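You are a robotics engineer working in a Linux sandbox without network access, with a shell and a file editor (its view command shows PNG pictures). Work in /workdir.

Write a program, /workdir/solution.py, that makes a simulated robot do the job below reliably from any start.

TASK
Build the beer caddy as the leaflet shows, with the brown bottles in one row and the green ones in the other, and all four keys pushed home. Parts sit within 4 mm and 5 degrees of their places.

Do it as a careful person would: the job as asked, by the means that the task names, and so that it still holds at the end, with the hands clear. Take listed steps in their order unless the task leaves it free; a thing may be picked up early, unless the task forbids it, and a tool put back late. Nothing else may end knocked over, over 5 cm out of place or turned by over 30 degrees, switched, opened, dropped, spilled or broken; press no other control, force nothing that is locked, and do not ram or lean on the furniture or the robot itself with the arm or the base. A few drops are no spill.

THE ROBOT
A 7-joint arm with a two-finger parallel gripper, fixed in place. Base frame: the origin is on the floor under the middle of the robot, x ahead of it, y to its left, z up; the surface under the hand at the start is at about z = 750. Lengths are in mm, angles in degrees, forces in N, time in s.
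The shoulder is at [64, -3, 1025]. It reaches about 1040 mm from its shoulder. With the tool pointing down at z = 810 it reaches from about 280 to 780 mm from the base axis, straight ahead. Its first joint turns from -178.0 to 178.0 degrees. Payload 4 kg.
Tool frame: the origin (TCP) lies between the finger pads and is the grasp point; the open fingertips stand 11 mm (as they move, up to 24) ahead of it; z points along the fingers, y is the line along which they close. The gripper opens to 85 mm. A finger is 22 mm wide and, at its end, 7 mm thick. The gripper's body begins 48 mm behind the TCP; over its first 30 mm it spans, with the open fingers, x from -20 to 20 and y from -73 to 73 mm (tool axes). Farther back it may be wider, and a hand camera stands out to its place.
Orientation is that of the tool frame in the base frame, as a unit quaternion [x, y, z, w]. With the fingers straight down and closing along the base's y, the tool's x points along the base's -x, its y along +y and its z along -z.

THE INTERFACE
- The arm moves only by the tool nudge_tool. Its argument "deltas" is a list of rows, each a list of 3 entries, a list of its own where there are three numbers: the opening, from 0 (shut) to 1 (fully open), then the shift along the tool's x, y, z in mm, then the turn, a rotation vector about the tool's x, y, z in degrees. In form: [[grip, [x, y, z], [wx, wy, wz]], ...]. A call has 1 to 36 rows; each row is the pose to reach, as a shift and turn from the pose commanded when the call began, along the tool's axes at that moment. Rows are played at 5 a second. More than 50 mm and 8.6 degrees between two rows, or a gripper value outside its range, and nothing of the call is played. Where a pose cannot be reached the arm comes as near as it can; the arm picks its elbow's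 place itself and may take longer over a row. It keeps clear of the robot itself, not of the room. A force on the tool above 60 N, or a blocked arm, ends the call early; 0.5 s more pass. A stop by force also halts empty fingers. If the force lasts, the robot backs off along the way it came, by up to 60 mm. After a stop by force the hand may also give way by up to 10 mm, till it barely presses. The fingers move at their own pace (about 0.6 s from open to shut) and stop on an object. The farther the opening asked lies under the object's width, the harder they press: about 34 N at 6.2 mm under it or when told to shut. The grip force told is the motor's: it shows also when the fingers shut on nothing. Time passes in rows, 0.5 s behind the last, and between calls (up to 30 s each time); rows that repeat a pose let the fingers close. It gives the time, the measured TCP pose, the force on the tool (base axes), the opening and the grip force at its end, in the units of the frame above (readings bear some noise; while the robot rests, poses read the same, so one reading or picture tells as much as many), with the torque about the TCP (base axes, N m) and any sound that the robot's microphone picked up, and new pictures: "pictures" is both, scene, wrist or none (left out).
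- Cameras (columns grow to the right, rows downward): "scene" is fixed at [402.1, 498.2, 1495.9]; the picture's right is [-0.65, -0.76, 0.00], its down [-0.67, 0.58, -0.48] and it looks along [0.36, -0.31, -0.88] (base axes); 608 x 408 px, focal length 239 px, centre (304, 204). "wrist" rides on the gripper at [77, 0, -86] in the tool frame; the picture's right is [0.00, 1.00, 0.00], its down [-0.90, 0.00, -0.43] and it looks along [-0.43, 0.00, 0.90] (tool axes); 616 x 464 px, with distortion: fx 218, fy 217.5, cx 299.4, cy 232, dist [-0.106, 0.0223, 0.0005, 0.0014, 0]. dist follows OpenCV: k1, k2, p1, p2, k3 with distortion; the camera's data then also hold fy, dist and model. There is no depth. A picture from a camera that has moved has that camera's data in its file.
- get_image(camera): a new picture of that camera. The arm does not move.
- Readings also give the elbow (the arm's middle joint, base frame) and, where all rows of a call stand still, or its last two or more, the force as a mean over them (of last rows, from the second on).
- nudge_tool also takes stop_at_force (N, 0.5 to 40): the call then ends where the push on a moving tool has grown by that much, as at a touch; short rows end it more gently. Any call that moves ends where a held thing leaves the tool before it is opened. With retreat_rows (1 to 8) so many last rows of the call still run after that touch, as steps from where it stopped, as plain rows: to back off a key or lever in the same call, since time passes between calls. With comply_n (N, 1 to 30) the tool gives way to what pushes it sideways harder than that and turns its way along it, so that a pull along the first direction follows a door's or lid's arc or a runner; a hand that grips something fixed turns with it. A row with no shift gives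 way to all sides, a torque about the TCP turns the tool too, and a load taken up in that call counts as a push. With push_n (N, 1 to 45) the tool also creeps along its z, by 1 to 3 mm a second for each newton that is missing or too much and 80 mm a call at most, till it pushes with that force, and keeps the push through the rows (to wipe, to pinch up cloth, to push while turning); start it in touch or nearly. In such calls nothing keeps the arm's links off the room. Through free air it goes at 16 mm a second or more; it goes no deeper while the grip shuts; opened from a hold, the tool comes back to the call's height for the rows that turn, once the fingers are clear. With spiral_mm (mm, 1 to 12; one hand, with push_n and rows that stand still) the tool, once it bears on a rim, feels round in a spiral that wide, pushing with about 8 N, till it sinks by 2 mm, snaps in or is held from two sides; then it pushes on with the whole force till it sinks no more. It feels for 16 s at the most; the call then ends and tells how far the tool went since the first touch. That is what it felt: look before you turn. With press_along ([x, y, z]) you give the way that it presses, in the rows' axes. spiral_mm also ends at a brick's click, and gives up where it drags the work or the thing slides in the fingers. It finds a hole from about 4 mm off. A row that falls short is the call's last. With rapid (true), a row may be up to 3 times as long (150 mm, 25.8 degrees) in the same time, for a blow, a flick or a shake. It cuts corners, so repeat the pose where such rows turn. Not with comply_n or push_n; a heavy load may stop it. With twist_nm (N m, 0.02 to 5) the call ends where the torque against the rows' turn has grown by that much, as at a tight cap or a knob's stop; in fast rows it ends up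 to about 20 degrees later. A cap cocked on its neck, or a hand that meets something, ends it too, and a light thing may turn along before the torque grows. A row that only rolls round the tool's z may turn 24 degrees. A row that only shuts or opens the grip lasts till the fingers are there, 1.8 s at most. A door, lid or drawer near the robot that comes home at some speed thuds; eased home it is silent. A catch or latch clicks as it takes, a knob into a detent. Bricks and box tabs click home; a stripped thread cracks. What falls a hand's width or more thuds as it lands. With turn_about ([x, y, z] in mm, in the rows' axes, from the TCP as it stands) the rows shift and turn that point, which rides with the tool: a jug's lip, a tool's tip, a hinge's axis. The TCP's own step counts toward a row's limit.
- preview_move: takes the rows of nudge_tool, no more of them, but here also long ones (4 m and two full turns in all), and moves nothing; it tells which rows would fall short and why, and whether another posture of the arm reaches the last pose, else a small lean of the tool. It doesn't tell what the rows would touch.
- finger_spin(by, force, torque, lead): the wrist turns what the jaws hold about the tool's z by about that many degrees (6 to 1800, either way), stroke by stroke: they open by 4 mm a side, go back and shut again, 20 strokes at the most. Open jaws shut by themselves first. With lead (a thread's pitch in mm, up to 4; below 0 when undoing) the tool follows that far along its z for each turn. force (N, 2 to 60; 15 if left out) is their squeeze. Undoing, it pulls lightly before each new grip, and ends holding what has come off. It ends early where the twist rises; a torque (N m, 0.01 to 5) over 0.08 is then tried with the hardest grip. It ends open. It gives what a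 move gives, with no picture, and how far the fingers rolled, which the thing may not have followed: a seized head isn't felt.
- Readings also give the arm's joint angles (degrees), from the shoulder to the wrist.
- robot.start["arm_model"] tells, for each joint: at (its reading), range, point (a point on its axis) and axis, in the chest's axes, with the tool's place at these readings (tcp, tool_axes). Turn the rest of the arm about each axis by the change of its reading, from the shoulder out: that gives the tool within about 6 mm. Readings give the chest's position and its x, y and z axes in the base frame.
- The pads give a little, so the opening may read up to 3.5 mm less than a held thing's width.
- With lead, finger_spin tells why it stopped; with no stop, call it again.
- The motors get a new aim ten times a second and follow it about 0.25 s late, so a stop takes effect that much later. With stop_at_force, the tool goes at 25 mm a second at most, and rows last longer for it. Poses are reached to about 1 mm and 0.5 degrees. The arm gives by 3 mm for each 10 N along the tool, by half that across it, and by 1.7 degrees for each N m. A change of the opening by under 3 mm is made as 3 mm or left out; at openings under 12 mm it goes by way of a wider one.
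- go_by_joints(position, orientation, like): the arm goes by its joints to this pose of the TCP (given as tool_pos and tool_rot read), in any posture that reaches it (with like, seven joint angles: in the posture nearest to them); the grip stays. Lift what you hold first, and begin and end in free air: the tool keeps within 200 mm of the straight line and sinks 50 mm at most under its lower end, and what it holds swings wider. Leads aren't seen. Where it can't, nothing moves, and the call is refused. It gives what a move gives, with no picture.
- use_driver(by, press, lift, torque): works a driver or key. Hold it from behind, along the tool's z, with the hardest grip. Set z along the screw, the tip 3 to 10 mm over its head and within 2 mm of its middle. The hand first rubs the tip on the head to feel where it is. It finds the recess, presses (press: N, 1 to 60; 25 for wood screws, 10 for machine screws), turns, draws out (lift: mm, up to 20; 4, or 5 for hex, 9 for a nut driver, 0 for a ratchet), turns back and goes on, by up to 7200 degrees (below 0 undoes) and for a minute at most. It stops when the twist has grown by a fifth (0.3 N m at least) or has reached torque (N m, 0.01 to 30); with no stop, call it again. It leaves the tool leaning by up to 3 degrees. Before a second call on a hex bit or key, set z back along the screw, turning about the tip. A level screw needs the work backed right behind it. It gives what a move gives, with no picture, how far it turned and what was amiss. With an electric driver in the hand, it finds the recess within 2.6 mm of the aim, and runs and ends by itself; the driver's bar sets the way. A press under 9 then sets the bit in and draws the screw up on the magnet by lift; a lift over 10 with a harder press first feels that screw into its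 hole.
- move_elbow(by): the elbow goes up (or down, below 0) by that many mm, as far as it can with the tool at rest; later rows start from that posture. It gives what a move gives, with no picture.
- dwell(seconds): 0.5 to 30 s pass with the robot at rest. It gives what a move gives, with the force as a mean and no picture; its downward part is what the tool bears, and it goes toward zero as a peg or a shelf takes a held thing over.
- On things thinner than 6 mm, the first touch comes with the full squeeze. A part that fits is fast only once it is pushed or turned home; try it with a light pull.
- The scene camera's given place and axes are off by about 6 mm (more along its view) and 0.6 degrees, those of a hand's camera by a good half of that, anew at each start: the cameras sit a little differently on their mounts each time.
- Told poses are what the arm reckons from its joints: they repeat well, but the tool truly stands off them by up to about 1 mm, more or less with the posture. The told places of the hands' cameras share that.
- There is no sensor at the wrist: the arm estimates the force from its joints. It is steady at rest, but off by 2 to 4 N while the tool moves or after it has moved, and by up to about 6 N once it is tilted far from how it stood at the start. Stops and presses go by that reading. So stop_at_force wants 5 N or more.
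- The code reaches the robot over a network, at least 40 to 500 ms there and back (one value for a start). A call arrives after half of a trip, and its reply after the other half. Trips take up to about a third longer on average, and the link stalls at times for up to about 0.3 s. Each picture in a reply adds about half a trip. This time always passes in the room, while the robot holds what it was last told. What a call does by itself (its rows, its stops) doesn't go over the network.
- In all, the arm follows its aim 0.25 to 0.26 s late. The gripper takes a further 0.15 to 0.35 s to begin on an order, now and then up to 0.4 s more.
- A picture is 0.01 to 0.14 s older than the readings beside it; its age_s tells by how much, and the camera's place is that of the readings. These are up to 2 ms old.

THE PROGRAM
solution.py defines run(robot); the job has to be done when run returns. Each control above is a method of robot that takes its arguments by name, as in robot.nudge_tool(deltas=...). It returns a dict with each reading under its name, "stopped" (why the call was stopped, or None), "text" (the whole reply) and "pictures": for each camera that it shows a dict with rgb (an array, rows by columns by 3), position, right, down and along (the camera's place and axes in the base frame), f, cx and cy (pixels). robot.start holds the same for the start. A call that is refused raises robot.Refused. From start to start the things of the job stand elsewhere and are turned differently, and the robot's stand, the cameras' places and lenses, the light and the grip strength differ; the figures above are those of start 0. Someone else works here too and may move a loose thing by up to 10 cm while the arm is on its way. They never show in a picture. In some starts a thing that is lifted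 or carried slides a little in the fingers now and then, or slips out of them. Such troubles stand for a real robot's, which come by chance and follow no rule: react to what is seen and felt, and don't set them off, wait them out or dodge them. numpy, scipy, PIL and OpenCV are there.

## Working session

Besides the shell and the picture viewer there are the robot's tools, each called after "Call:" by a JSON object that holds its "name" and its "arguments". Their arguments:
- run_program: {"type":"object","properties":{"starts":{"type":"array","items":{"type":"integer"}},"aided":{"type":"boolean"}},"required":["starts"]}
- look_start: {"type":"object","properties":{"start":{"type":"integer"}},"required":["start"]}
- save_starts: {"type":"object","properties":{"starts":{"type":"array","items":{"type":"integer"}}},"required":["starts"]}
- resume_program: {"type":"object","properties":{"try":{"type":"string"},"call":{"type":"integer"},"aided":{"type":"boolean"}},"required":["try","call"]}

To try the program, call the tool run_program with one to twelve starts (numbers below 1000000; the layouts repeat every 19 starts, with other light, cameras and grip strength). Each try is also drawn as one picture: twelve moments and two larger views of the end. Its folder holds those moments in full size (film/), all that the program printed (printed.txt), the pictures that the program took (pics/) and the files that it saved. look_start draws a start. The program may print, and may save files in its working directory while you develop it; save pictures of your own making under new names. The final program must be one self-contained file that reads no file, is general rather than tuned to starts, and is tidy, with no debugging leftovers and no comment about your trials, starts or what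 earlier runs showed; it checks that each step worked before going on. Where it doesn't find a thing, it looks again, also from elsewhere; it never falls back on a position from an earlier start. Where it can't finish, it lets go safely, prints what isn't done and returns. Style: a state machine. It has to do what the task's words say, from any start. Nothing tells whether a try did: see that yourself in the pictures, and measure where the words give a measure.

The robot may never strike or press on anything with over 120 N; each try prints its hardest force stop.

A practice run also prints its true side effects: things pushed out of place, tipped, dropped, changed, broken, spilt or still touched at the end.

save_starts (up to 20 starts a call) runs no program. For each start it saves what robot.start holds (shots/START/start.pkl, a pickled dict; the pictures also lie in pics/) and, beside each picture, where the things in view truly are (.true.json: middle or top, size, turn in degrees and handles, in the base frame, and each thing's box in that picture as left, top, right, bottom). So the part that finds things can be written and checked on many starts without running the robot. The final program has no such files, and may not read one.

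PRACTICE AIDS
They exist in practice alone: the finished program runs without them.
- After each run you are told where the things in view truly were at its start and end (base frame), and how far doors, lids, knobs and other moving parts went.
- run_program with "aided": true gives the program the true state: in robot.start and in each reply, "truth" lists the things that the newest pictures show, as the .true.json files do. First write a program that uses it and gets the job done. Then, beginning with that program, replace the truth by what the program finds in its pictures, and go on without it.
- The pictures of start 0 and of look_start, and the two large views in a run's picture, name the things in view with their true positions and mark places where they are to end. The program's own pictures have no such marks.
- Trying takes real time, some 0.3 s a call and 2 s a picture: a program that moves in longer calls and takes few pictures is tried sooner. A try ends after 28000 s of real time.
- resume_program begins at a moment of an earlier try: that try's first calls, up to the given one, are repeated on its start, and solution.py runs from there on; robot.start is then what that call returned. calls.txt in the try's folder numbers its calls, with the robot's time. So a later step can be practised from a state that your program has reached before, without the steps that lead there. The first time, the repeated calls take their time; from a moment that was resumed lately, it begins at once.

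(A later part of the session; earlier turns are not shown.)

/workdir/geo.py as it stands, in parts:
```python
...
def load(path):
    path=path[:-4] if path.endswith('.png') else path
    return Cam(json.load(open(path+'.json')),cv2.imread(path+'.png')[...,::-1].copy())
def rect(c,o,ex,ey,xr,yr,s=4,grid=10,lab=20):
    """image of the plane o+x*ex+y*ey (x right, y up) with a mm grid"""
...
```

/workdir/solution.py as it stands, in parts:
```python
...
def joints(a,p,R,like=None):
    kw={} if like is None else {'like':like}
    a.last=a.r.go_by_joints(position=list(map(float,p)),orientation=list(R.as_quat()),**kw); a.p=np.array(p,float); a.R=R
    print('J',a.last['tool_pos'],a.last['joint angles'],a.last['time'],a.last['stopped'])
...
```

View /workdir/v/a.png

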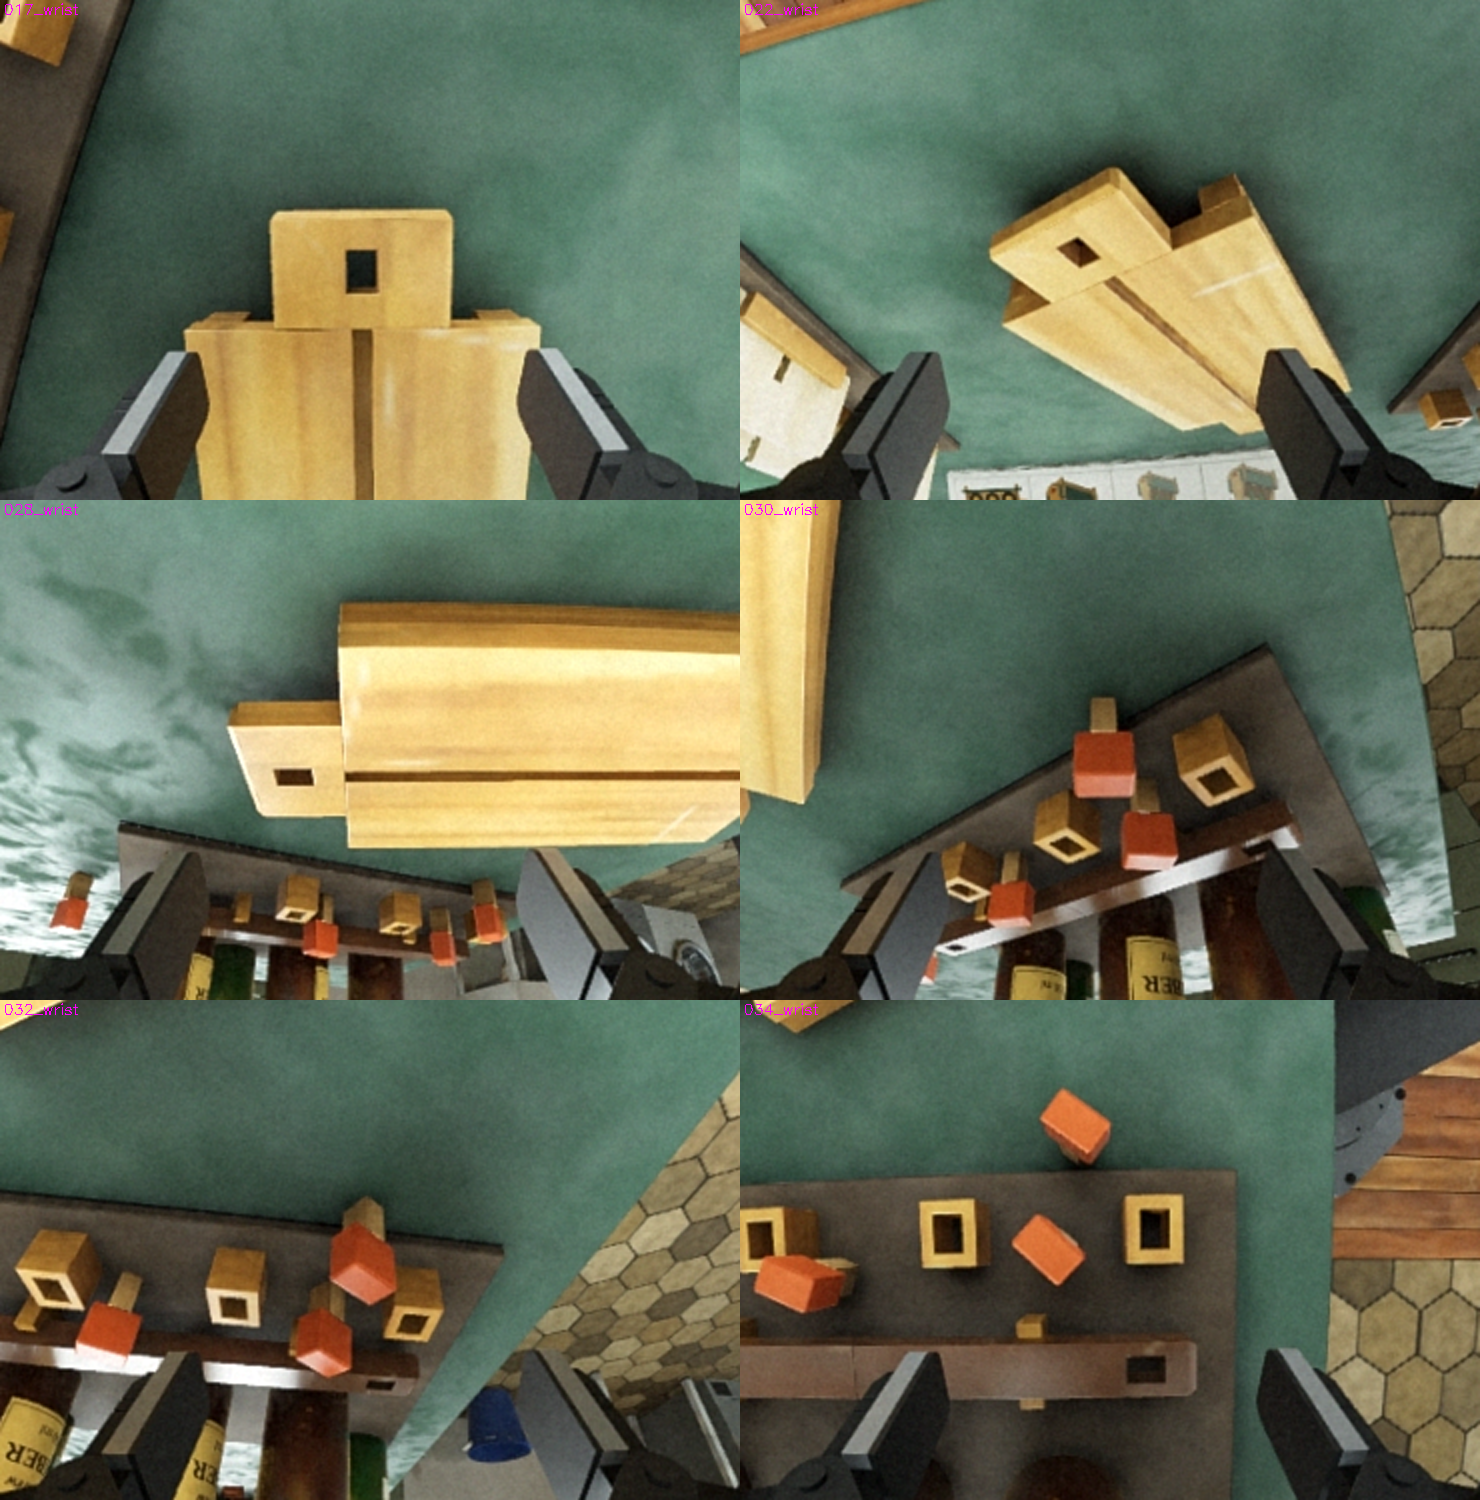

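```bash
cd /workdir; python3 -c "
from geo import *
u=np.array([np.cos(np.radians(25)),np.sin(np.radians(25)),0]); v=np.array([-u[1],u[0],0]); z=np.array([0,0,1.]); o=np.array([512,131,750.])
P='runs/003_start0/pics/'
a=rect(load(P+'017_wrist'),o+z*24,u,v,(80,150),(-70,70),5,5,10)
b=rect(load(P+'028_wrist'),o-v*62,u,z,(70,150),(-10,60),5,5,10)
c=rect(load(P+'022_wrist'),o-u*96,v,z,(-70,10),(-10,60),5,5,10)
k=np.array([439,284,750.]); e=np.array([np.cos(np.radians(54)),np.sin(np.radians(54)),0]); f=np.array([e[1],-e[0],0])
d=rect(load(P+'030_wrist'),k-e*7,f,z,(-18,18),(-10,60),10,5,10)
k=np.array([448,329,758.]); e=np.array([np.cos(np.radians(47)),np.sin(np.radians(47)),0]); f=np.array([e[1],-e[0],0])
g=rect(load(P+'032_wrist'),k-e*7,f,z,(-30,15),(-10,60),10,5,10)
cv2.imwrite('v/a.png',np.hstack([a,np.vstack([b,c]),d,g]))
"
```

```text
(no output)
```

View /workdir/v/a.png

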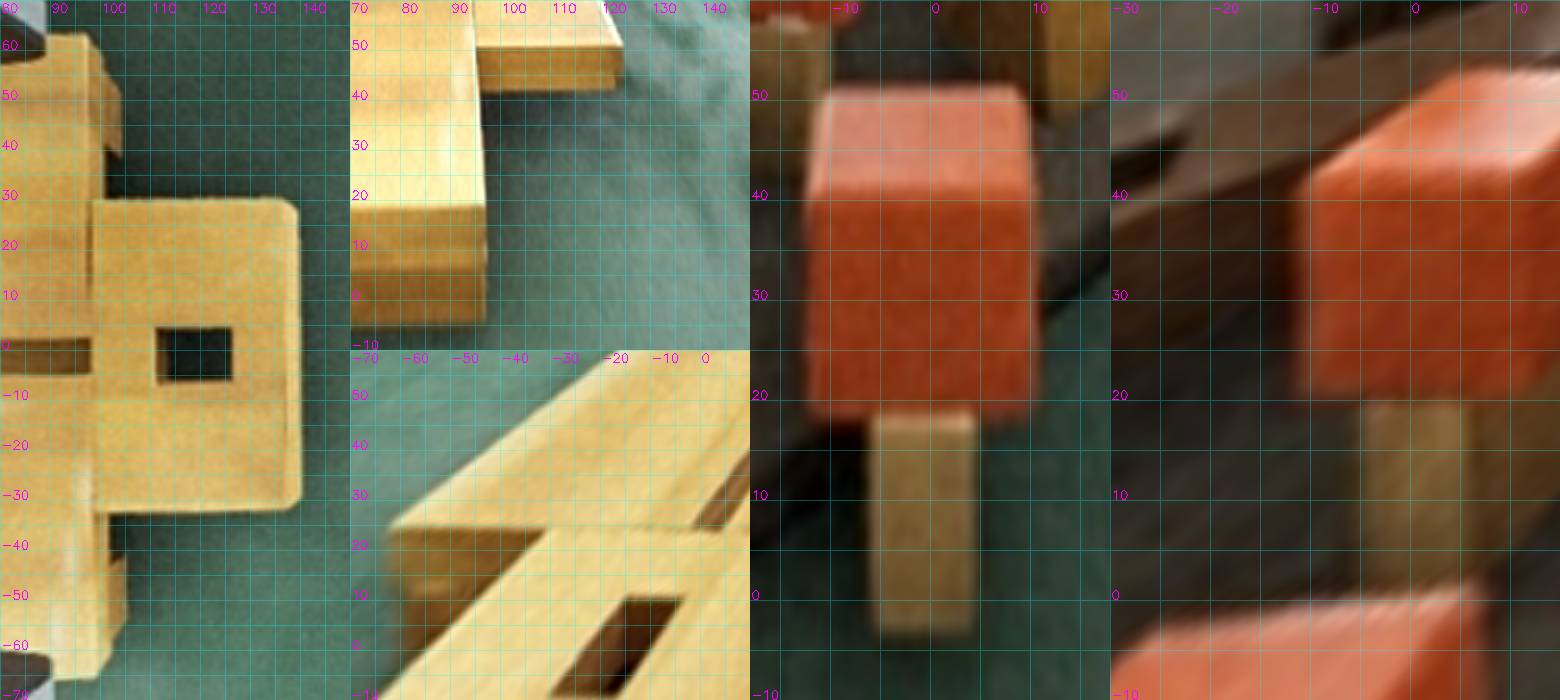

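```bash
mkdir -p /workdir/src; cd /workdir; cat > src/a_geom.py <<'E'
import itertools

import cv2
import numpy as np
from scipy import ndimage
from scipy.spatial import ConvexHull
from scipy.spatial.transform import Rotation

TABLE = 750.0
BOARD = 8.0
UP = np.array([0.0, 0.0, 1.0])


# ---------------------------------------------------------------- poses (4 x 4, mm, degrees)

def shift(x=0.0, y=0.0, z=0.0):
    T = np.eye(4)
    T[:3, 3] = x, y, z
    return T


def turn(x=0.0, y=0.0, z=0.0):
    T = np.eye(4)
    T[:3, :3] = cv2.Rodrigues(np.radians([x, y, z]))[0]
    return T


def inv(T):
    out = np.eye(4)
    out[:3, :3] = T[:3, :3].T
    out[:3, 3] = -T[:3, :3].T @ T[:3, 3]
    return out


def carry(T, points):
    return np.asarray(points, float) @ T[:3, :3].T + T[:3, 3]


def screw(v):
    return shift(*v[:3]) @ turn(*v[3:])


def unscrew(T):
    return np.r_[T[:3, 3], Rotation.from_matrix(T[:3, :3]).as_rotvec(degrees=True)]


def flat(x, y, z, yaw):
    return shift(x, y, z) @ turn(z=yaw)


def yaw_of(T):
    return np.degrees(np.arctan2(T[1, 0], T[0, 0]))


def tilt_of(T):
    return np.degrees(np.arccos(np.clip(T[2, 2], -1, 1)))


def bearing(v):
    return np.degrees(np.arctan2(v[1], v[0]))


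def wrap(angle, period=360.0):
    return (angle + period / 2) % period - period / 2


def norm(v):
    return np.linalg.norm(v, axis=-1)


def raised(T, dz):
    return shift(z=dz) @ T


def hand_pose(point, heading, pitch=0.0):
    """Fingers down, the camera behind them as seen along the heading; pitch swings them forward."""
    return shift(*point) @ turn(z=heading) @ turn(y=180.0 - pitch)


# ---------------------------------------------------------------- shapes

def box(xs, ys, zs):
    return np.array(list(itertools.product(xs, ys, zs)), float)


def plate(outline, thickness):
    """A convex outline in x and z, with its thickness along y."""
    return np.array([(x, y, z) for x, z in outline for y in (-thickness / 2, thickness / 2)], float)


def mirrored(solids, axis):
    flip = np.ones(3)
    flip[axis] = -1
    return list(solids) + [s * flip for s in solids]


def hull_of(corners):
    """Face planes and edges of a convex solid."""
    equations = ConvexHull(corners).equations
    planes = equations[np.unique(np.round(equations, 4) + 0.0, axis=0, return_index=True)[1]]
    touching = np.abs(corners @ planes[:, :3].T + planes[:, 3]) < 1e-3
    edges = [(corners[i], corners[j]) for i, j in itertools.combinations(range(len(corners)), 2)
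             if np.sum(touching[i] & touching[j]) >= 2 and norm(corners[i] - corners[j]) > 1e-3]
    return planes, edges


class Shape:
    """A union of convex solids, with points along its edges for fitting it to pictures."""

    def __init__(self, solids, spacing=3.0):
        self.solids = solids
        hulls = [hull_of(s) for s in solids]
        most = max(len(p) for p, _ in hulls)
        self.planes = np.array([p[np.arange(most) % len(p)] for p, _ in hulls])
        self.corners = np.vstack(solids)
        self.low, self.high = self.corners.min(0), self.corners.max(0)
        self.centre = (self.low + self.high) / 2
        self.radius = norm(self.high - self.low) / 2
        points, ways = [], []
        for a, b in (edge for _, edges in hulls for edge in edges):
            length = norm(b - a)
            if length < 3.5:
                continue
            count = max(1, int((length - 2.5) / spacing) + 1)
            along = (np.arange(count) - (count - 1) / 2) * spacing + length / 2
            way = (b - a) / length
            on_edge = a + along[:, None] * way
            u = np.cross(way, [0.3, 0.5, 0.81])
            u /= norm(u)
            angles = np.linspace(0, 2 * np.pi, 24, endpoint=False)[:, None]
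            ring = 0.2 * (np.cos(angles) * u + np.sin(angles) * np.cross(way, u))
            inside = self.distance((on_edge[:, None] + ring).reshape(-1, 3)).reshape(count, -1) < 1e-6
            filled = inside.mean(1)
            real = (np.abs(filled - 0.5) > 0.09) & (filled < 0.95)
            points.append(on_edge[real])
            ways.append(np.tile(way, (real.sum(), 1)))
        self.points, self.ways = np.vstack(points), np.vstack(ways)

    def heights(self, points):
        flat_planes = self.planes.reshape(-1, 4)
        return (points @ flat_planes[:, :3].T + flat_planes[:, 3]).reshape(len(points), *self.planes.shape[:2])

    def distance(self, points):
        """Distance from the shape, on the safe side; below 0 inside."""
        return self.heights(points).max(2).min(1)

    def hides(self, eye, points, grow=-0.05):
        """Whether the shape lies between the eye and each point."""
        at_eye = self.heights(eye[None]) - grow
        slope = self.heights(points) - grow - at_eye
        slope[np.abs(slope) < 1e-9] = 1e-9
        crossing = -at_eye / slope
        enter = np.where(slope < 0, crossing, 0.0).max(2)
        leave = np.where(slope > 0, crossing, 1.0).min(2)
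        return (np.maximum(enter, 0.0) < np.minimum(leave, 1.0)).any(1)
E
cat > src/c_view.py <<'E'


# ---------------------------------------------------------------- pictures

class View:
    """One picture with its camera. `mount` is shared by all views of a camera and corrects its told pose."""

    def __init__(self, picture, mount, tool=None, opening=85.0):
        self.rgb = np.asarray(picture["rgb"])[..., :3].astype(np.float32)
        u, _, vt = np.linalg.svd(np.array([picture["right"], picture["down"], picture["along"]], float).T)
        self.told = shift(*picture["position"])
        self.told[:3, :3] = u @ vt
        self.mount, self.tool, self.opening = mount, tool, opening
        self.focal = np.array([picture["f"], picture.get("fy", picture["f"])], float)
        self.middle = np.array([picture["cx"], picture["cy"]], float)
        self.lens = np.array(picture.get("dist", np.zeros(5)), float)

    @property
    def pose(self):
        return self.told @ self.mount

    @property
    def eye(self):
        return self.pose[:3, 3]

    def pixels(self, points, pose=None):
        local = carry(inv(self.pose if pose is None else pose), points)
        depth = np.maximum(local[..., 2], 1e-3)
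        x, y = local[..., 0] / depth, local[..., 1] / depth
        r2 = np.minimum(x * x + y * y, 9.0)
        k1, k2, p1, p2, k3 = self.lens
        radial = 1 + r2 * (k1 + r2 * (k2 + r2 * k3))
        bent = np.stack([x * radial + 2 * p1 * x * y + p2 * (r2 + 2 * x * x),
                         y * radial + p1 * (r2 + 2 * y * y) + 2 * p2 * x * y], -1)
        return np.clip(bent * self.focal + self.middle, -1e4, 1e4)

    def rays(self, pixels):
        matrix = np.array([[self.focal[0], 0, self.middle[0]], [0, self.focal[1], self.middle[1]], [0, 0, 1]])
        ideal = cv2.undistortPointsIter(np.asarray(pixels, float).reshape(-1, 1, 2), matrix, self.lens, None, None,
                                        (cv2.TERM_CRITERIA_COUNT, 20, 0))[:, 0]
        rays = np.c_[ideal, np.ones(len(ideal))] @ self.pose[:3, :3].T
        return rays / norm(rays)[:, None]

    def on_level(self, pixels, z):
        rays = self.rays(pixels)
        return self.eye + rays * ((z - self.eye[2]) / np.minimum(rays[:, 2], -1e-3))[:, None]

    def frames(self, pixels, border=3):
        height, width = self.rgb.shape[:2]
        return ((pixels >= border) & (pixels <= (width - 1 - border, height - 1 - border))).all(-1)

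    def sees(self, points, things=()):
        """Which points are in the picture, and neither behind the hand nor behind one of the things."""
        seen = self.frames(self.pixels(points))
        screens = [(shape, T, -0.05) for shape, T in things]
        if self.tool is not None:
            screens.append((finger_shape(self.opening), self.tool, 2.0))
        for shape, T, grow in screens:
            back = inv(T)
            which = np.flatnonzero(seen)
            eye, local = carry(back, self.eye), carry(back, points[which])
            ray = local - eye
            nearest = np.clip(ray @ (shape.centre - eye) / np.sum(ray * ray, 1), 0, 1)
            near = norm(eye + ray * nearest[:, None] - shape.centre) < shape.radius + 3
            if near.any():
                seen[which[near][shape.hides(eye, local[near], grow)]] = False
        return seen


def sample(image, pixels):
    """The image at an array of pixels with two leading axes."""
    pixels = pixels.astype(np.float32)
    return cv2.remap(image, pixels[..., 0], pixels[..., 1], cv2.INTER_LINEAR, borderMode=cv2.BORDER_REPLICATE)


def find_edges(view, points, ways, reach):
    """For model edge points: the nearby picture edge, the direction across it, and its contrast."""
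    at = view.pixels(points)
    along = view.pixels(points + 0.5 * ways) - at
    along /= np.maximum(norm(along), 1e-9)[:, None]
    across = along[:, ::-1] * (1, -1)
    steps = np.arange(-reach - 2.0, reach + 2.01, 0.5)
    line = at[:, None] + steps[None, :, None] * across[:, None]
    profile = sum(sample(view.rgb, line + k * along[:, None]) for k in (-1.0, 0.0, 1.0)) / 3
    slope = norm(ndimage.gaussian_filter1d(profile, 1.3, axis=1, order=1, mode="nearest")) * 2
    inner = slope[:, 1:-1]
    peaks = (inner >= slope[:, :-2]) & (inner > slope[:, 2:]) & (np.abs(steps[1:-1]) <= reach)
    merit = np.sqrt(inner) * peaks * np.exp(-(steps[1:-1] / reach) ** 2)
    best = merit.argmax(1) + 1
    rows = np.arange(len(at))
    before, top, after = slope[rows, best - 1], slope[rows, best], slope[rows, best + 1]
    offset = steps[best] + 0.25 * np.clip((after - before) / np.maximum(2 * top - before - after, 1e-6), -1, 1)
    return at + offset[:, None] * across, across, top * (merit.max(1) > 0)


class Fit:
    """The outcome of fitting: values, their spread, and the share of the model's edges that the pictures bear out."""

    def __init__(self, values, spread, share, count):
        self.values, self.spread, self.share, self.count = values, spread, share, count


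def fit_edges(views, layout, leeway, reaches=(6, 4, 3, 2, 2), others=(), mount=None, start=None):
    """Finds the values for which the things of layout(values, view) lie best on the pictures' edges.

    leeway is how far each value is expected to be from 0; mount(values) may give the camera's correction.
    """
    leeway = np.asarray(leeway, float)
    values = np.zeros(len(leeway)) if start is None else np.array(start, float)
    spread, share, count = leeway, 0.0, 0
    for reach in reaches:
        if mount:
            views[0].mount[:] = mount(values)
        matches = []
        for view in views:
            things = layout(values, view)
            for index, (shape, T) in enumerate(things):
                points = carry(T, shape.points)
                seen = view.sees(points, list(things) + list(others))
                if seen.any():
                    found = find_edges(view, points[seen], shape.ways[seen] @ T[:3, :3].T, reach)
                    matches.append((view, index, shape.points[seen], *found))
        if not matches:
            break

        def misses(trial):
            placed = {view: layout(trial, view) for view in views}
            correction = mount(trial) if mount else None
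            return np.concatenate([
                np.sum((view.pixels(carry(placed[view][index][1], points),
                                    None if correction is None else view.told @ correction) - target) * across, 1)
                for view, index, points, target, across, _ in matches])

        contrast = np.concatenate([m[-1] for m in matches])
        trust = np.clip((contrast - 3.0) / 15.0, 0, 1)
        base = misses(values)
        slopes = np.array([(misses(values + 0.01 * e) - base) / 0.01 for e in np.eye(len(values))]).T
        step = np.zeros(len(values))
        for scale in np.geomspace(reach / 1.5, max(0.4, reach / 5), 5):
            weight = trust / (1 + ((base + slopes @ step) / scale) ** 2) ** 2
            normal = (slopes.T * weight) @ slopes + np.diag(1 / leeway ** 2)
            step = -np.linalg.solve(normal, slopes.T @ (weight * base) + values / leeway ** 2)
        values = values + step
        agree = (np.abs(base + slopes @ step) < 0.8) & (contrast > 5.0)
        spread, share, count = np.sqrt(np.diag(np.linalg.inv(normal))), agree.mean(), int(agree.sum())
    if mount:
        views[0].mount[:] = mount(values)
    return Fit(values, spread, share, count)
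E
cat > src/b_parts.py <<'E'


# ---------------------------------------------------------------- the parts
# Each part stands on its origin, with x along its length and z up.

def frame(xs, ys, zs, hole_xs, hole_ys):
    """A flat box with an upright hole."""
    return [box((xs[0], hole_xs[0]), ys, zs), box((hole_xs[1], xs[1]), ys, zs),
            box(hole_xs, (ys[0], hole_ys[0]), zs), box(hole_xs, (hole_ys[1], ys[1]), zs)]


def tapered(x0, x1, ys, zs, bevel):
    return np.vstack([box([x0], ys, zs), box([x1], (ys[0] + bevel, ys[1] - bevel), (zs[0] + bevel, zs[1] - bevel))])


FLOOR = Shape(
    mirrored([box((-96, 96), (3.6, 62), (12, 26)), box((-96, 96), (42, 62), (0, 12))], 1)
    + [box((-96, 96), (-3.6, 3.6), (12, 21))]
    + mirrored(frame((96, 133), (-30, 30), (12, 24), (107.5, 122.5), (-5.5, 5.5))
               + [tapered(133, 136, (-30, 30), (12, 24), 2)], 0))

_finger_shapes = {}


def fingertip(opening):
    """How far the fingertips stand ahead of the TCP."""
    return np.interp(opening, [0, 20, 40, 60, 75, 85], [24.5, 24, 22.5, 19, 15, 11])


def finger_shape(opening):
    half = round(opening) / 2
    if half not in _finger_shapes:
        tip = fingertip(2 * half)
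        elbow = 60 + 13 * min(1.0, half / 25)
        knuckle = np.vstack([box((-19, 19), (half, half + 22), [tip - 38]),
                             box((-19, 19), (0, elbow), [tip - 86]), box((-19, 19), [half + 30], [tip - 46])])
        _finger_shapes[half] = Shape(
            mirrored([box((-11, 11), (half, half + 7), (tip - 38, tip)),
                      box((-8, 8), (half + 7, half + 13), (tip - 40, tip - 5)), knuckle], 1)
            + [box((-20, 20), (-45, 45), (-104, -48)), box((-37, 37), (-37, 37), (-150, -102))], 1e3)
    return _finger_shapes[half]
E
cat > dev.py <<'E'
import glob,json,pickle,os,sys
exec(''.join(open(f).read() for f in sorted(glob.glob('/workdir/src/*.py'))))
NOMINAL=shift(77,0,-86); NOMINAL[:3,:3]=np.array([[0,1,0],[-0.9027,0,-0.4303],[-0.4303,0,0.9027]]).T
def loadview(path,mount,opening=85.):
    d=json.load(open(path+'.json')); d['rgb']=cv2.imread(path+'.png')[...,::-1]
    v=View(d,mount,None,opening)
    if 'wrist' in path: v.tool=v.told@inv(NOMINAL)
    return v
def overlay(v,things,s=3,crop=None,others=(),pad=25):
    im=cv2.resize(v.rgb[...,::-1].astype('u1'),None,fx=s,fy=s,interpolation=cv2.INTER_CUBIC); al=[]
    for sh,T in things:
        P=carry(T,sh.points); ok=v.sees(P,list(things)+list(others))
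        for u in v.pixels(P[ok]):
            c=((u+.5)*s-.5); al.append(c); cv2.circle(im,(int(c[0]*16),int(c[1]*16)),12,(255,0,255),-1,cv2.LINE_AA,4)
    if crop is None and al:
        al=np.array(al); l,t=np.maximum(al.min(0)-pad*s,0).astype(int); r,b=(al.max(0)+pad*s).astype(int); return im[t:b,l:r]
    if crop is None: return im
    l,t,r,b=[int(c*s) for c in crop]; return im[t:b,l:r]
def tile(ims,cols,out='v/a.png'):
    rows=[]
    for j in range(0,len(ims),cols):
        H=max(i.shape[0] for i in ims[j:j+cols]); rows.append(np.hstack([cv2.copyMakeBorder(i,0,H-i.shape[0],0,4,0) for i in ims[j:j+cols]]))
    W=max(r.shape[1] for r in rows); cv2.imwrite(out,np.vstack([cv2.copyMakeBorder(r,0,4,0,W-r.shape[1],0) for r in rows]))
def rectv(v,T,xr,yr,s=4,grid=10,lab=20,axes=(0,1),gamma=1):
    xs=np.arange(xr[0],xr[1],1/s); ys=np.arange(yr[1],yr[0],-1/s); X,Y=np.meshgrid(xs,ys)
    P=T[:3,3]+X[...,None]*T[:3,axes[0]]+Y[...,None]*T[:3,axes[1]]; u=v.pixels(P).astype('f4')
    im=cv2.remap(v.rgb[...,::-1].astype('u1'),u[...,0],u[...,1],cv2.INTER_CUBIC); im=(255*(im/255.)**gamma).astype('u1')
    if grid:
        ov=im.copy()
        for g in range(int(np.ceil(xr[0]/grid))*grid,int(xr[1])+1,grid): a=int(round((g-xr[0])*s)); cv2.line(ov,(a,0),(a,len(ys)),(255,255,0),1)
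        for g in range(int(np.ceil(yr[0]/grid))*grid,int(yr[1])+1,grid): a=int(round((yr[1]-g)*s)); cv2.line(ov,(0,a),(len(xs),a),(255,255,0),1)
        im=cv2.addWeighted(im,.7,ov,.3,0)
        for g in range(int(np.ceil(xr[0]/lab))*lab,int(xr[1])+1,lab): cv2.putText(im,str(g),(int((g-xr[0])*s)+1,12),0,.42,(255,0,255),1)
        for g in range(int(np.ceil(yr[0]/lab))*lab,int(yr[1])+1,lab): cv2.putText(im,str(g),(1,int((yr[1]-g)*s)-1),0,.42,(255,0,255),1)
    return im
def edge_report(views,shape,T,others=(),reach=2.5,minn=6):
    """per straight edge: least-squares 3D offset of the picture edges"""
    groups={}
    for v in views:
        P=carry(T,shape.points); ok=v.sees(P,[(shape,T)]+list(others))
        if not ok.any(): continue
        tgt,ac,con=find_edges(v,P[ok],shape.ways[ok]@T[:3,:3].T,reach)
        at=v.pixels(P[ok]); r=np.sum((tgt-at)*ac,1)
        J=np.array([np.sum((v.pixels(P[ok]+.1*T[:3,k])-at)*ac,1)/.1 for k in range(3)]).T
        for p,w,ri,j,c in zip(shape.points[ok],shape.ways[ok],r,J,con):
            if c<8: continue
            w=w*np.sign(w[np.argmax(np.abs(w))]); key=tuple(np.round(np.r_[w,p-w*(p@w)],1)+0.); groups.setdefault(key,[]).append(np.r_[j,ri])
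    for k,g in sorted(groups.items()):
        g=np.array(g)
        if len(g)<minn: continue
        w=np.ones(len(g))
        for _ in range(6):
            A=(g[:,:3].T*w)@g[:,:3]+np.eye(3)*.05; d=np.linalg.solve(A,g[:,:3].T@(w*g[:,3])); e=g[:,3]-g[:,:3]@d; w=1/(1+(e/.4)**2)
        sd=np.sqrt(np.diag(np.linalg.inv(A)))*.4
        print('dir',*[float(x) for x in k[:3]],'at',*[float(x) for x in k[3:]],'n',len(g),'off',' '.join('%5.2f'%x if s<.5 else '    -' for x,s in zip(d,sd)),'med %.2f'%np.median(np.abs(e)))
np.set_printoptions(precision=2,suppress=True,linewidth=160)
E
cat > t1.py <<'E'
from dev import *
import time
M=np.eye(4)
vs=[loadview(f'runs/003_start0/pics/{n}_wrist',M) for n in '014 015 017 018 022 027 028'.split()]+[loadview(f'runs/002_start0/pics/{n}_wrist',M) for n in ['012','001']]
F0=flat(512,131,750,25)
lay=lambda x,v:[(FLOOR,F0@flat(x[0],x[1],x[2],x[3]))]
t=time.time()
f=fit_edges(vs,lay,[10,10,.01,3,3,3,3,.5,.5,.5],(8,6,4,3,2,2),mount=lambda x:screw(x[4:]))
print(f.values,f.spread,f.share,f.count,time.time()-t)
f=fit_edges(vs,lay,[10,10,5,3,3,3,3,.5,.5,.5],(3,2,2),mount=lambda x:screw(x[4:]),start=f.values)
print(f.values,f.spread,f.share,f.count,time.time()-t)
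F=lay(f.values,0)[0][1]
for v in vs:
    g=fit_edges([v],lambda x,v:[(FLOOR,F@flat(*x))],[3,3,3,1],(2,2)); print(g.values,g.spread,g.share)
edge_report(vs,FLOOR,F)
np.save('mount0.npy',M)
tile([overlay(vs[i],[(FLOOR,F)],3,pad=8) for i in (2,4,6)],2)
E
python3 t1.py
```

```text
[ 0.65 -0.75 -0.    0.19 -0.79  3.14  4.92  0.24  0.07  0.59] [0.05 0.03 0.01 0.02 0.09 0.13 0.09 0.03 0.03 0.02] 0.7752149297546655 3697 0.5004715919494629
[ 0.75 -0.73 -0.42  0.21 -0.82  2.77  5.33  0.19  0.08  0.56] [0.06 0.03 0.13 0.03 0.09 0.17 0.15 0.04 0.03 0.03] 0.7789672544080605 3711 0.7247734069824219
[-0.45  0.03  0.94 -0.02] [0.22 0.1  0.31 0.07] 0.7513812154696132
[ 0.44  0.09 -0.14 -0.05] [0.16 0.06 0.25 0.05] 0.9142857142857143
[ 0.01 -0.13 -0.45  0.03] [0.1  0.15 0.4  0.12] 0.8480243161094225
[-0.17 -0.03 -0.51  0.04] [0.17 0.07 0.18 0.06] 0.9151193633952255
[ 1.85 -0.01 -0.36  0.29] [0.28 0.29 0.32 0.11] 0.6063268892794376
[ 0.57 -0.13  0.77 -0.01] [0.2  0.09 0.31 0.06] 0.7213114754098361
[-0.05 -0.23  0.27 -0.05] [0.12 0.15 0.14 0.07] 0.7173553719008264
[-0.1  -0.03 -0.22  0.04] [0.11 0.06 0.15 0.05] 0.8669354838709677
[-0.25  0.25  1.72  0.07] [0.19 0.13 0.58 0.08] 0.9290030211480362
dir 0.0 0.0 1.0 at -133.0 -30.0 0.0 n 18 off -1.85  0.57     - med 0.21
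dir 0.0 0.0 1.0 at -122.5 -5.5 0.0 n 15 off  0.19  0.02     - med 0.29
dir 0.0 0.0 1.0 at -122.5 5.5 0.0 n 19 off -0.51 -0.01     - med 0.12
dir 0.0 0.0 1.0 at -107.5 -5.5 0.0 n 8 off -0.40 -0.55     - med 0.12
dir 0.0 0.0 1.0 at -96.0 -62.0 0.0 n 20 off  1.07 -0.51     - med 0.41
dir 0.0 0.0 1.0 at -96.0 30.0 0.0 n 8 off     -  0.80     - med 0.20
dir 0.0 0.0 1.0 at -96.0 62.0 0.0 n 16 off     - -0.19     - med 0.07
dir 0.0 0.0 1.0 at 96.0 -62.0 0.0 n 16 off -0.09  0.45     - med 0.20
dir 0.0 0.0 1.0 at 96.0 62.0 0.0 n 13 off  0.02 -1.05     - med 0.59
dir 0.0 0.0 1.0 at 122.5 -5.5 0.0 n 12 off     - -0.00     - med 0.17
dir 0.0 0.0 1.0 at 122.5 5.5 0.0 n 15 off  0.55  0.19     - med 0.18
dir 0.0 0.0 1.0 at 133.0 30.0 0.0 n 18 off  0.70 -0.56     - med 0.27
dir 0.0 1.0 0.0 at -136.0 0.0 14.0 n 18 off     -     -     - med 0.06
dir 0.0 1.0 0.0 at -136.0 0.0 22.0 n 108 off  0.17     -  2.08 med 0.12
dir 0.0 1.0 0.0 at -122.5 0.0 12.0 n 18 off -0.76     -     - med 0.78
dir 0.0 1.0 0.0 at -122.5 0.0 24.0 n 28 off -0.44     -  2.01 med 0.24
dir 0.0 1.0 0.0 at -107.5 0.0 24.0 n 24 off -0.91     -  2.09 med 0.20
dir 0.0 1.0 0.0 at -96.0 0.0 0.0 n 21 off  1.40     - -0.40 med 0.11
dir 0.0 1.0 0.0 at -96.0 0.0 12.0 n 12 off  0.46     -  2.07 med 0.06
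dir 0.0 1.0 0.0 at -96.0 0.0 21.0 n 10 off  0.21     -     - med 1.55
dir 0.0 1.0 0.0 at -96.0 0.0 24.0 n 45 off -0.12     -  1.60 med 0.15
dir 0.0 1.0 0.0 at -96.0 0.0 26.0 n 255 off -0.03     -  0.03 med 0.32
dir 0.0 1.0 0.0 at 96.0 0.0 0.0 n 12 off -0.15     -     - med 0.25
dir 0.0 1.0 0.0 at 96.0 0.0 12.0 n 8 off -0.72     -     - med 0.04
dir 0.0 1.0 0.0 at 96.0 0.0 21.0 n 10 off  1.15     -     - med 0.86
dir 0.0 1.0 0.0 at 96.0 0.0 24.0 n 27 off  0.34     -  1.28 med 0.23
dir 0.0 1.0 0.0 at 96.0 0.0 26.0 n 236 off  0.05     - -0.07 med 0.26
dir 0.0 1.0 0.0 at 107.5 0.0 24.0 n 28 off  0.98     -  1.89 med 0.08
dir 0.0 1.0 0.0 at 122.5 0.0 12.0 n 16 off  1.83     - -1.75 med 0.65
dir 0.0 1.0 0.0 at 122.5 0.0 24.0 n 27 off  0.59     -  1.98 med 0.07
dir 0.0 1.0 0.0 at 136.0 0.0 14.0 n 18 off -0.04     -     - med 0.04
dir 0.0 1.0 0.0 at 136.0 0.0 22.0 n 126 off -0.00     -  2.28 med 0.10
dir 0.7 -0.5 -0.5 at 81.6 64.2 58.2 n 7 off     -     -     - med 0.07
dir 0.7 -0.5 0.5 at -81.6 -64.2 58.2 n 6 off     -     -     - med 0.09
dir 0.7 0.5 -0.5 at 81.6 -64.2 58.2 n 7 off     -     -     - med 0.06
dir 0.7 0.5 0.5 at -81.6 64.2 58.2 n 6 off     -     -     - med 0.08
dir 1.0 0.0 0.0 at 0.0 -62.0 0.0 n 30 off     -     -     - med 0.62
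dir 1.0 0.0 0.0 at 0.0 -62.0 26.0 n 488 off     -  0.03 -0.02 med 0.13
dir 1.0 0.0 0.0 at 0.0 -30.0 12.0 n 35 off     -  1.41  0.97 med 0.07
dir 1.0 0.0 0.0 at 0.0 -30.0 24.0 n 183 off     - -0.08  2.09 med 0.16
dir 1.0 0.0 0.0 at 0.0 -5.5 12.0 n 30 off     - -0.18     - med 0.17
dir 1.0 0.0 0.0 at 0.0 -5.5 24.0 n 73 off     -  0.33  1.83 med 0.17
dir 1.0 0.0 0.0 at 0.0 -3.6 21.0 n 315 off     -  0.22  3.90 med 0.31
dir 1.0 0.0 0.0 at 0.0 -3.6 26.0 n 507 off     -  0.24 -0.12 med 0.21
dir 1.0 0.0 0.0 at 0.0 3.6 21.0 n 324 off     -  0.05 -0.03 med 0.20
dir 1.0 0.0 0.0 at 0.0 3.6 26.0 n 501 off     - -0.14 -0.15 med 0.14
dir 1.0 0.0 0.0 at 0.0 5.5 12.0 n 25 off     -  0.02     - med 0.08
dir 1.0 0.0 0.0 at 0.0 5.5 24.0 n 73 off     - -0.29  2.11 med 0.11
dir 1.0 0.0 0.0 at 0.0 30.0 12.0 n 53 off     - -0.26  1.18 med 0.15
dir 1.0 0.0 0.0 at 0.0 30.0 24.0 n 173 off     -  0.23  1.66 med 0.22
dir 1.0 0.0 0.0 at 0.0 62.0 0.0 n 64 off     - -1.87     - med 0.14
dir 1.0 0.0 0.0 at 0.0 62.0 26.0 n 442 off     -  0.01 -0.28 med 0.18
```

View /workdir/v/a.png

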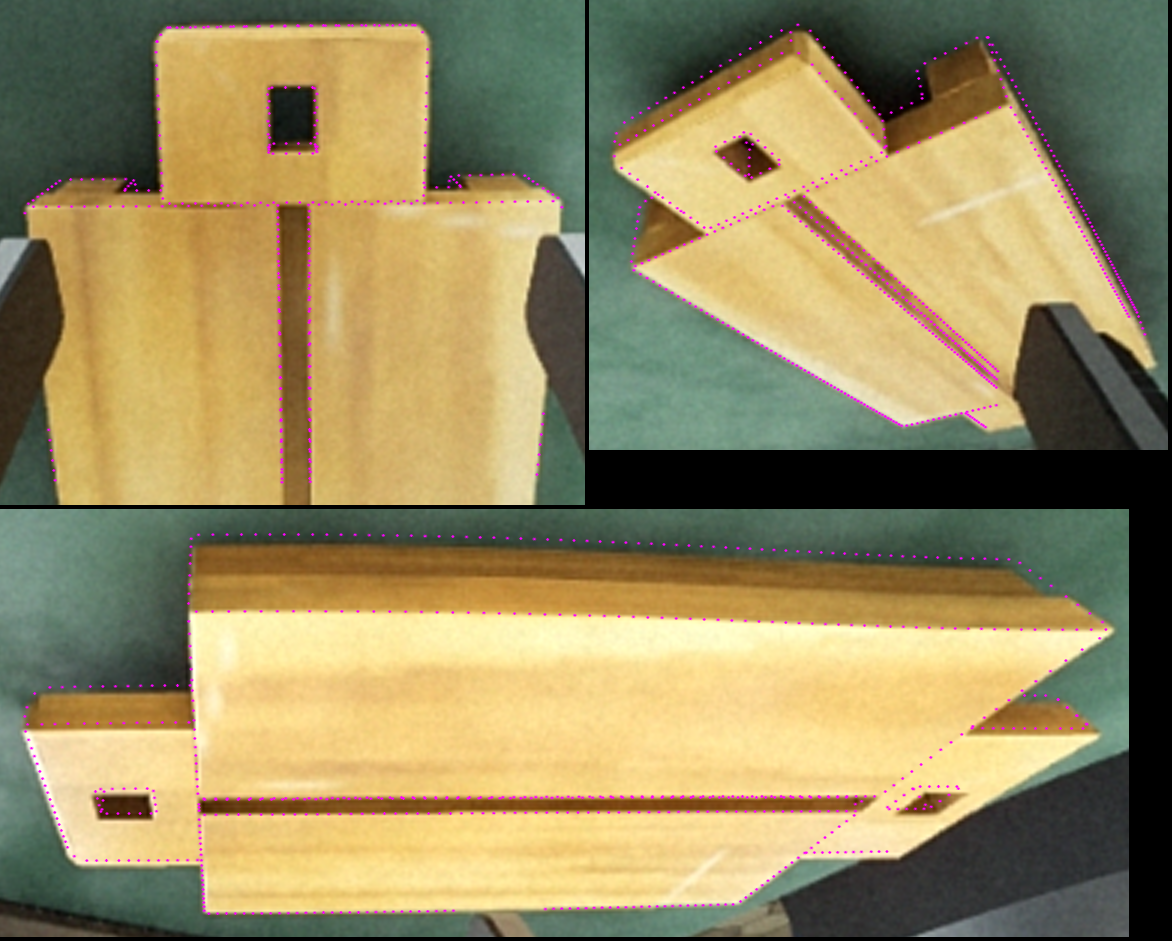

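```bash
cd /workdir; python3 - <<'E'
import re
s=open('src/b_parts.py').read()
s=s.replace('''[box((-96, 96), (3.6, 62), (12, 26)), box((-96, 96), (42, 62), (0, 12))]''','''[box((-96, 96), (3.5, 62), (14, 26)), box((-96, 96), (44, 60), (0, 14))]''')
s=s.replace("[box((-96, 96), (-3.6, 3.6), (12, 21))]","[box((-96, 96), (-3.5, 3.5), (14, 21))]")
s=s.replace("(-30, 30), (12, 24), (107.5, 122.5)","(-30, 30), (14, 26), (108, 123)").replace("(-30, 30), (12, 24), 2)","(-30, 30), (14, 26), 2)")
open('src/b_parts.py','w').write(s)
E
cat > src/d_arm.py <<'E'


# ---------------------------------------------------------------- the arm

SHOULDER = np.array([60.0, 0.0, 1025.0])
UPPER_ARM, FOREARM, HAND_LENGTH = 420.8, 314.3, 309.5
JOINT_LIMITS = np.array([175, 126, 175, 145, 175, 117, 175.0])
FULL_OPENING = 85.0


def posture(T, near=None):
    """Elbow-up joint angles for a tool pose, the wrist continuing from `near`; None where it is out of reach."""
    wrist = T[:3, 3] - HAND_LENGTH * T[:3, 2] - SHOULDER
    span = norm(wrist)
    if not 255 < span < 722:
        return None
    bend = np.arccos((span ** 2 - UPPER_ARM ** 2 - FOREARM ** 2) / (2 * UPPER_ARM * FOREARM))
    lean = np.arccos(wrist[2] / span) - np.arcsin(FOREARM * np.sin(bend) / span)
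    swing, lean, bend = bearing(wrist), np.degrees(lean), np.degrees(bend)
    R = (turn(z=swing) @ turn(y=lean + bend))[:3, :3].T @ T[:3, :3] * (-1, -1, 1)
    first, second, third = np.degrees([-np.arctan2(R[1, 2], R[0, 2]), np.arccos(np.clip(R[2, 2], -1, 1)),
                                       -np.arctan2(R[2, 1], -R[2, 0])])
    near = np.zeros(7) if near is None else np.asarray(near, float)
    options = []
    for angles in ((first, second, third), (first + 180, -second, third + 180)):
        options.append(near[4:] + wrap(np.array(angles) - near[4:]))
    return np.r_[swing, lean, 0.0, bend, min(options, key=lambda o: abs(o[0] - near[4]))]


def joint_room(joints):
    """Degrees left to the nearest joint limit."""
    return -1.0 if joints is None else np.min(JOINT_LIMITS - np.abs(joints))


def blend(A, B, fractions, winding=0):
    """Poses between A and B: the z axis swings the short way, and the roll about it takes `winding` extra turns."""
    axis = np.cross(A[:3, 2], B[:3, 2])
    angle = np.degrees(np.arctan2(norm(axis), A[:3, 2] @ B[:3, 2]))
    roll_about = UP if winding or abs(A[2, 2]) + abs(B[2, 2]) > 1 else A[:3, 2]
    change = Rotation.from_matrix(B[:3, :3] @ A[:3, :3].T).as_quat()
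    roll = wrap(2 * np.degrees(np.arctan2(change[:3] @ roll_about, change[3]))) + 360 * winding
    rest = unscrew(inv(turn(*roll_about * roll) @ A) @ B)[3:]
    poses = []
    for f in fractions:
        T = turn(*roll_about * roll * f) @ A @ turn(*rest * f)
        T[:3, 3] = A[:3, 3] + f * (B[:3, 3] - A[:3, 3])
        poses.append(T)
    return poses


def leg(A, B, step=40.0, winding=0, degrees=8.0):
    """Evenly spaced poses from A (left out) to B, no farther apart than a row may be."""
    probe = blend(A, B, (0.0, 0.01), winding)
    angle = 100 * norm(unscrew(inv(probe[0]) @ probe[1])[3:])
    count = max(1, int(np.ceil(max(norm(B[:3, 3] - A[:3, 3]) / step, angle / degrees) - 1e-6)))
    return blend(A, B, np.arange(1, count + 1) / count, winding)


class Arm:
    """Moves the tool to poses in the base frame, and keeps the newest readings."""

    def __init__(self, robot):
        self.robot = robot
        self.opening = FULL_OPENING
        self.mounts = {"wrist": np.eye(4), "scene": np.eye(4)}
        self.read(robot.start)
        self.aim = self.pose.copy()

    def read(self, reply):
        self.reply = reply
        self.pose = shift(*reply["tool_pos"])
        self.pose[:3, :3] = Rotation.from_quat(reply["tool_rot"]).as_matrix()
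        self.force = np.array(reply["ft_force"], float)
        self.width = float(reply["gripper_width"])
        self.joints = np.array(reply["joint angles"], float)

    def play(self, poses, opening=None, pictures="none", **options):
        """Plays the poses as rows. Returns False if the arm was stopped or fell short."""
        if opening is not None:
            self.opening = float(np.clip(opening, 0, FULL_OPENING))
        for first in range(0, len(poses), 36):
            batch = poses[first:first + 36]
            rows = [unscrew(inv(self.aim) @ T) for T in batch]
            self.read(self.robot.nudge_tool(
                deltas=[[self.opening / FULL_OPENING, row[:3].tolist(), row[3:].tolist()] for row in rows],
                pictures=pictures if first + 36 >= len(poses) else "none", **options))
            self.aim = batch[-1].copy()
            if self.reply["stopped"] or "commanded pose" in self.reply["text"]:
                self.aim = self.pose.copy()
                return False
        return True

    def move(self, *goals, step=40.0, rest=0, winding=0, **options):
        poses, start = [], self.aim
        for goal in goals:
            poses += leg(start, goal, step, winding)
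            start = goal
        return self.play(poses + [start] * rest, **options)

    def grip(self, opening):
        self.play([self.aim], opening)

    def view(self, camera="wrist", reply=None):
        picture = (reply or self.robot.get_image(camera=camera))["pictures"][camera]
        if camera == "scene":
            return View(picture, self.mounts[camera])
        return View(picture, self.mounts[camera], self.pose.copy(), self.width)
E
cat > mk.sh <<'E'
#!/bin/bash
# mk.sh [extra files] -> solution.py
cd /workdir; cat src/*.py "$@" > solution.py; python3 -m pyflakes solution.py 2>/dev/null; python3 -c "import ast;ast.parse(open('solution.py').read())"; wc -l solution.py
E
chmod +x mk.sh
cat > dbg.py <<'E'


np.set_printoptions(precision=2, suppress=True, linewidth=160)
def st(a,tag=''):
    e=unscrew(inv(a.aim)@a.pose); q=posture(a.pose,a.joints)
    print(tag,'t',a.reply['time'],'p',a.pose[:3,3],'err',e,'F',a.force,'w',a.width,'q',a.joints.round().astype(int),'model',None if q is None else q.round().astype(int),a.reply['stopped'] or '')
def go(a,T,**kw):
    """pick the winding that keeps the wrist in range"""
    best=None
    for w in (0,1,-1):
        q=a.joints; room=99
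        for P in leg(a.aim,T,40,w):
            q2=posture(P,q); room=min(room,joint_room(q2)); q=q if q2 is None else q2
        room=min(room,8)-abs(w)*.1
        if best is None or room>best[0]: best=(room,w)
    ok=a.move(T,winding=best[1],**kw); st(a,'go %.0f w%d'%best)
    if not ok: print(a.reply['text'])
    return ok
E
cat > e3.py <<'E'
def run(robot):
    a=Arm(robot)
    s=robot.start['pictures']['scene']
    al,ri=s['along'],s['right']
    z=-ri; F=np.eye(4); F[:3,:3]=np.array([np.cross(al,z),al,z]).T; u,_,vt=np.linalg.svd(F[:3,:3]); F[:3,:3]=u@vt
    def byj(T,like):
        a.read(robot.go_by_joints(position=T[:3,3].tolist(),orientation=Rotation.from_matrix(T[:3,:3]).as_quat().tolist(),like=like)); a.aim=T.copy(); st(a,'J')
    def show(G,offs,op=30):
        go(a,raised(G,1120-G[2,3]) if G[2,3]<1000 else raised(G,40),opening=op)
        a.move(raised(G,40),rest=1,pictures='wrist'); a.move(G,step=15,rest=1,pictures='wrist'); a.grip(0); st(a,'grip'); a.view()
        a.move(raised(G,40),step=10); a.view()
        H=hand_pose((450,0,1200),bearing(-G[:3,0])); go(a,H); q=a.joints.tolist()
        for i,(d,off) in enumerate(offs):
            T=shift(*(s['position']+al*d))@F@shift(*-np.array(off))
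            if i==0: byj(T,[30,20,-10,108,16,-37,-70])
            else: a.move(T)
            a.move(T,rest=1,pictures='scene'); st(a,'show')
        byj(H,q)
        D=hand_pose((380,40,1200),bearing(-G[:3,0]))
        go(a,raised(G,60)); a.move(raised(G,1),step=10); st(a,'back'); a.grip(op); a.move(raised(G,70))
    go(a,hand_pose((450,100,1150),-60))
    show(hand_pose((468,-111,821),-185),[(140,(0,0,33))])
    show(hand_pose((544,-162,826),-185),[(160,(0,0,35))])
    show(hand_pose((540,-206,838),-185),[(190,(0,0,40))])
    show(hand_pose((532,-294,1021),-185),[(200,(0,0,60)),(170,(0,0,200))])
    go(a,hand_pose((450,100,1150),-185))
    show(hand_pose((439,284,799),-126),[(90,(0,0,30))],45)
    print(robot.preview_move(deltas=[[1,[0,0,0],[0,0,0]],[1,[0,900,0],[0,0,0]]]))
    go(a,hand_pose((450,100,1100),-126))
    go(a,hand_pose((450,100,1400),-126))
    go(a,hand_pose((450,100,1100),-126))
E
./mk.sh dbg.py e3.py
```

```text
500 solution.py
```

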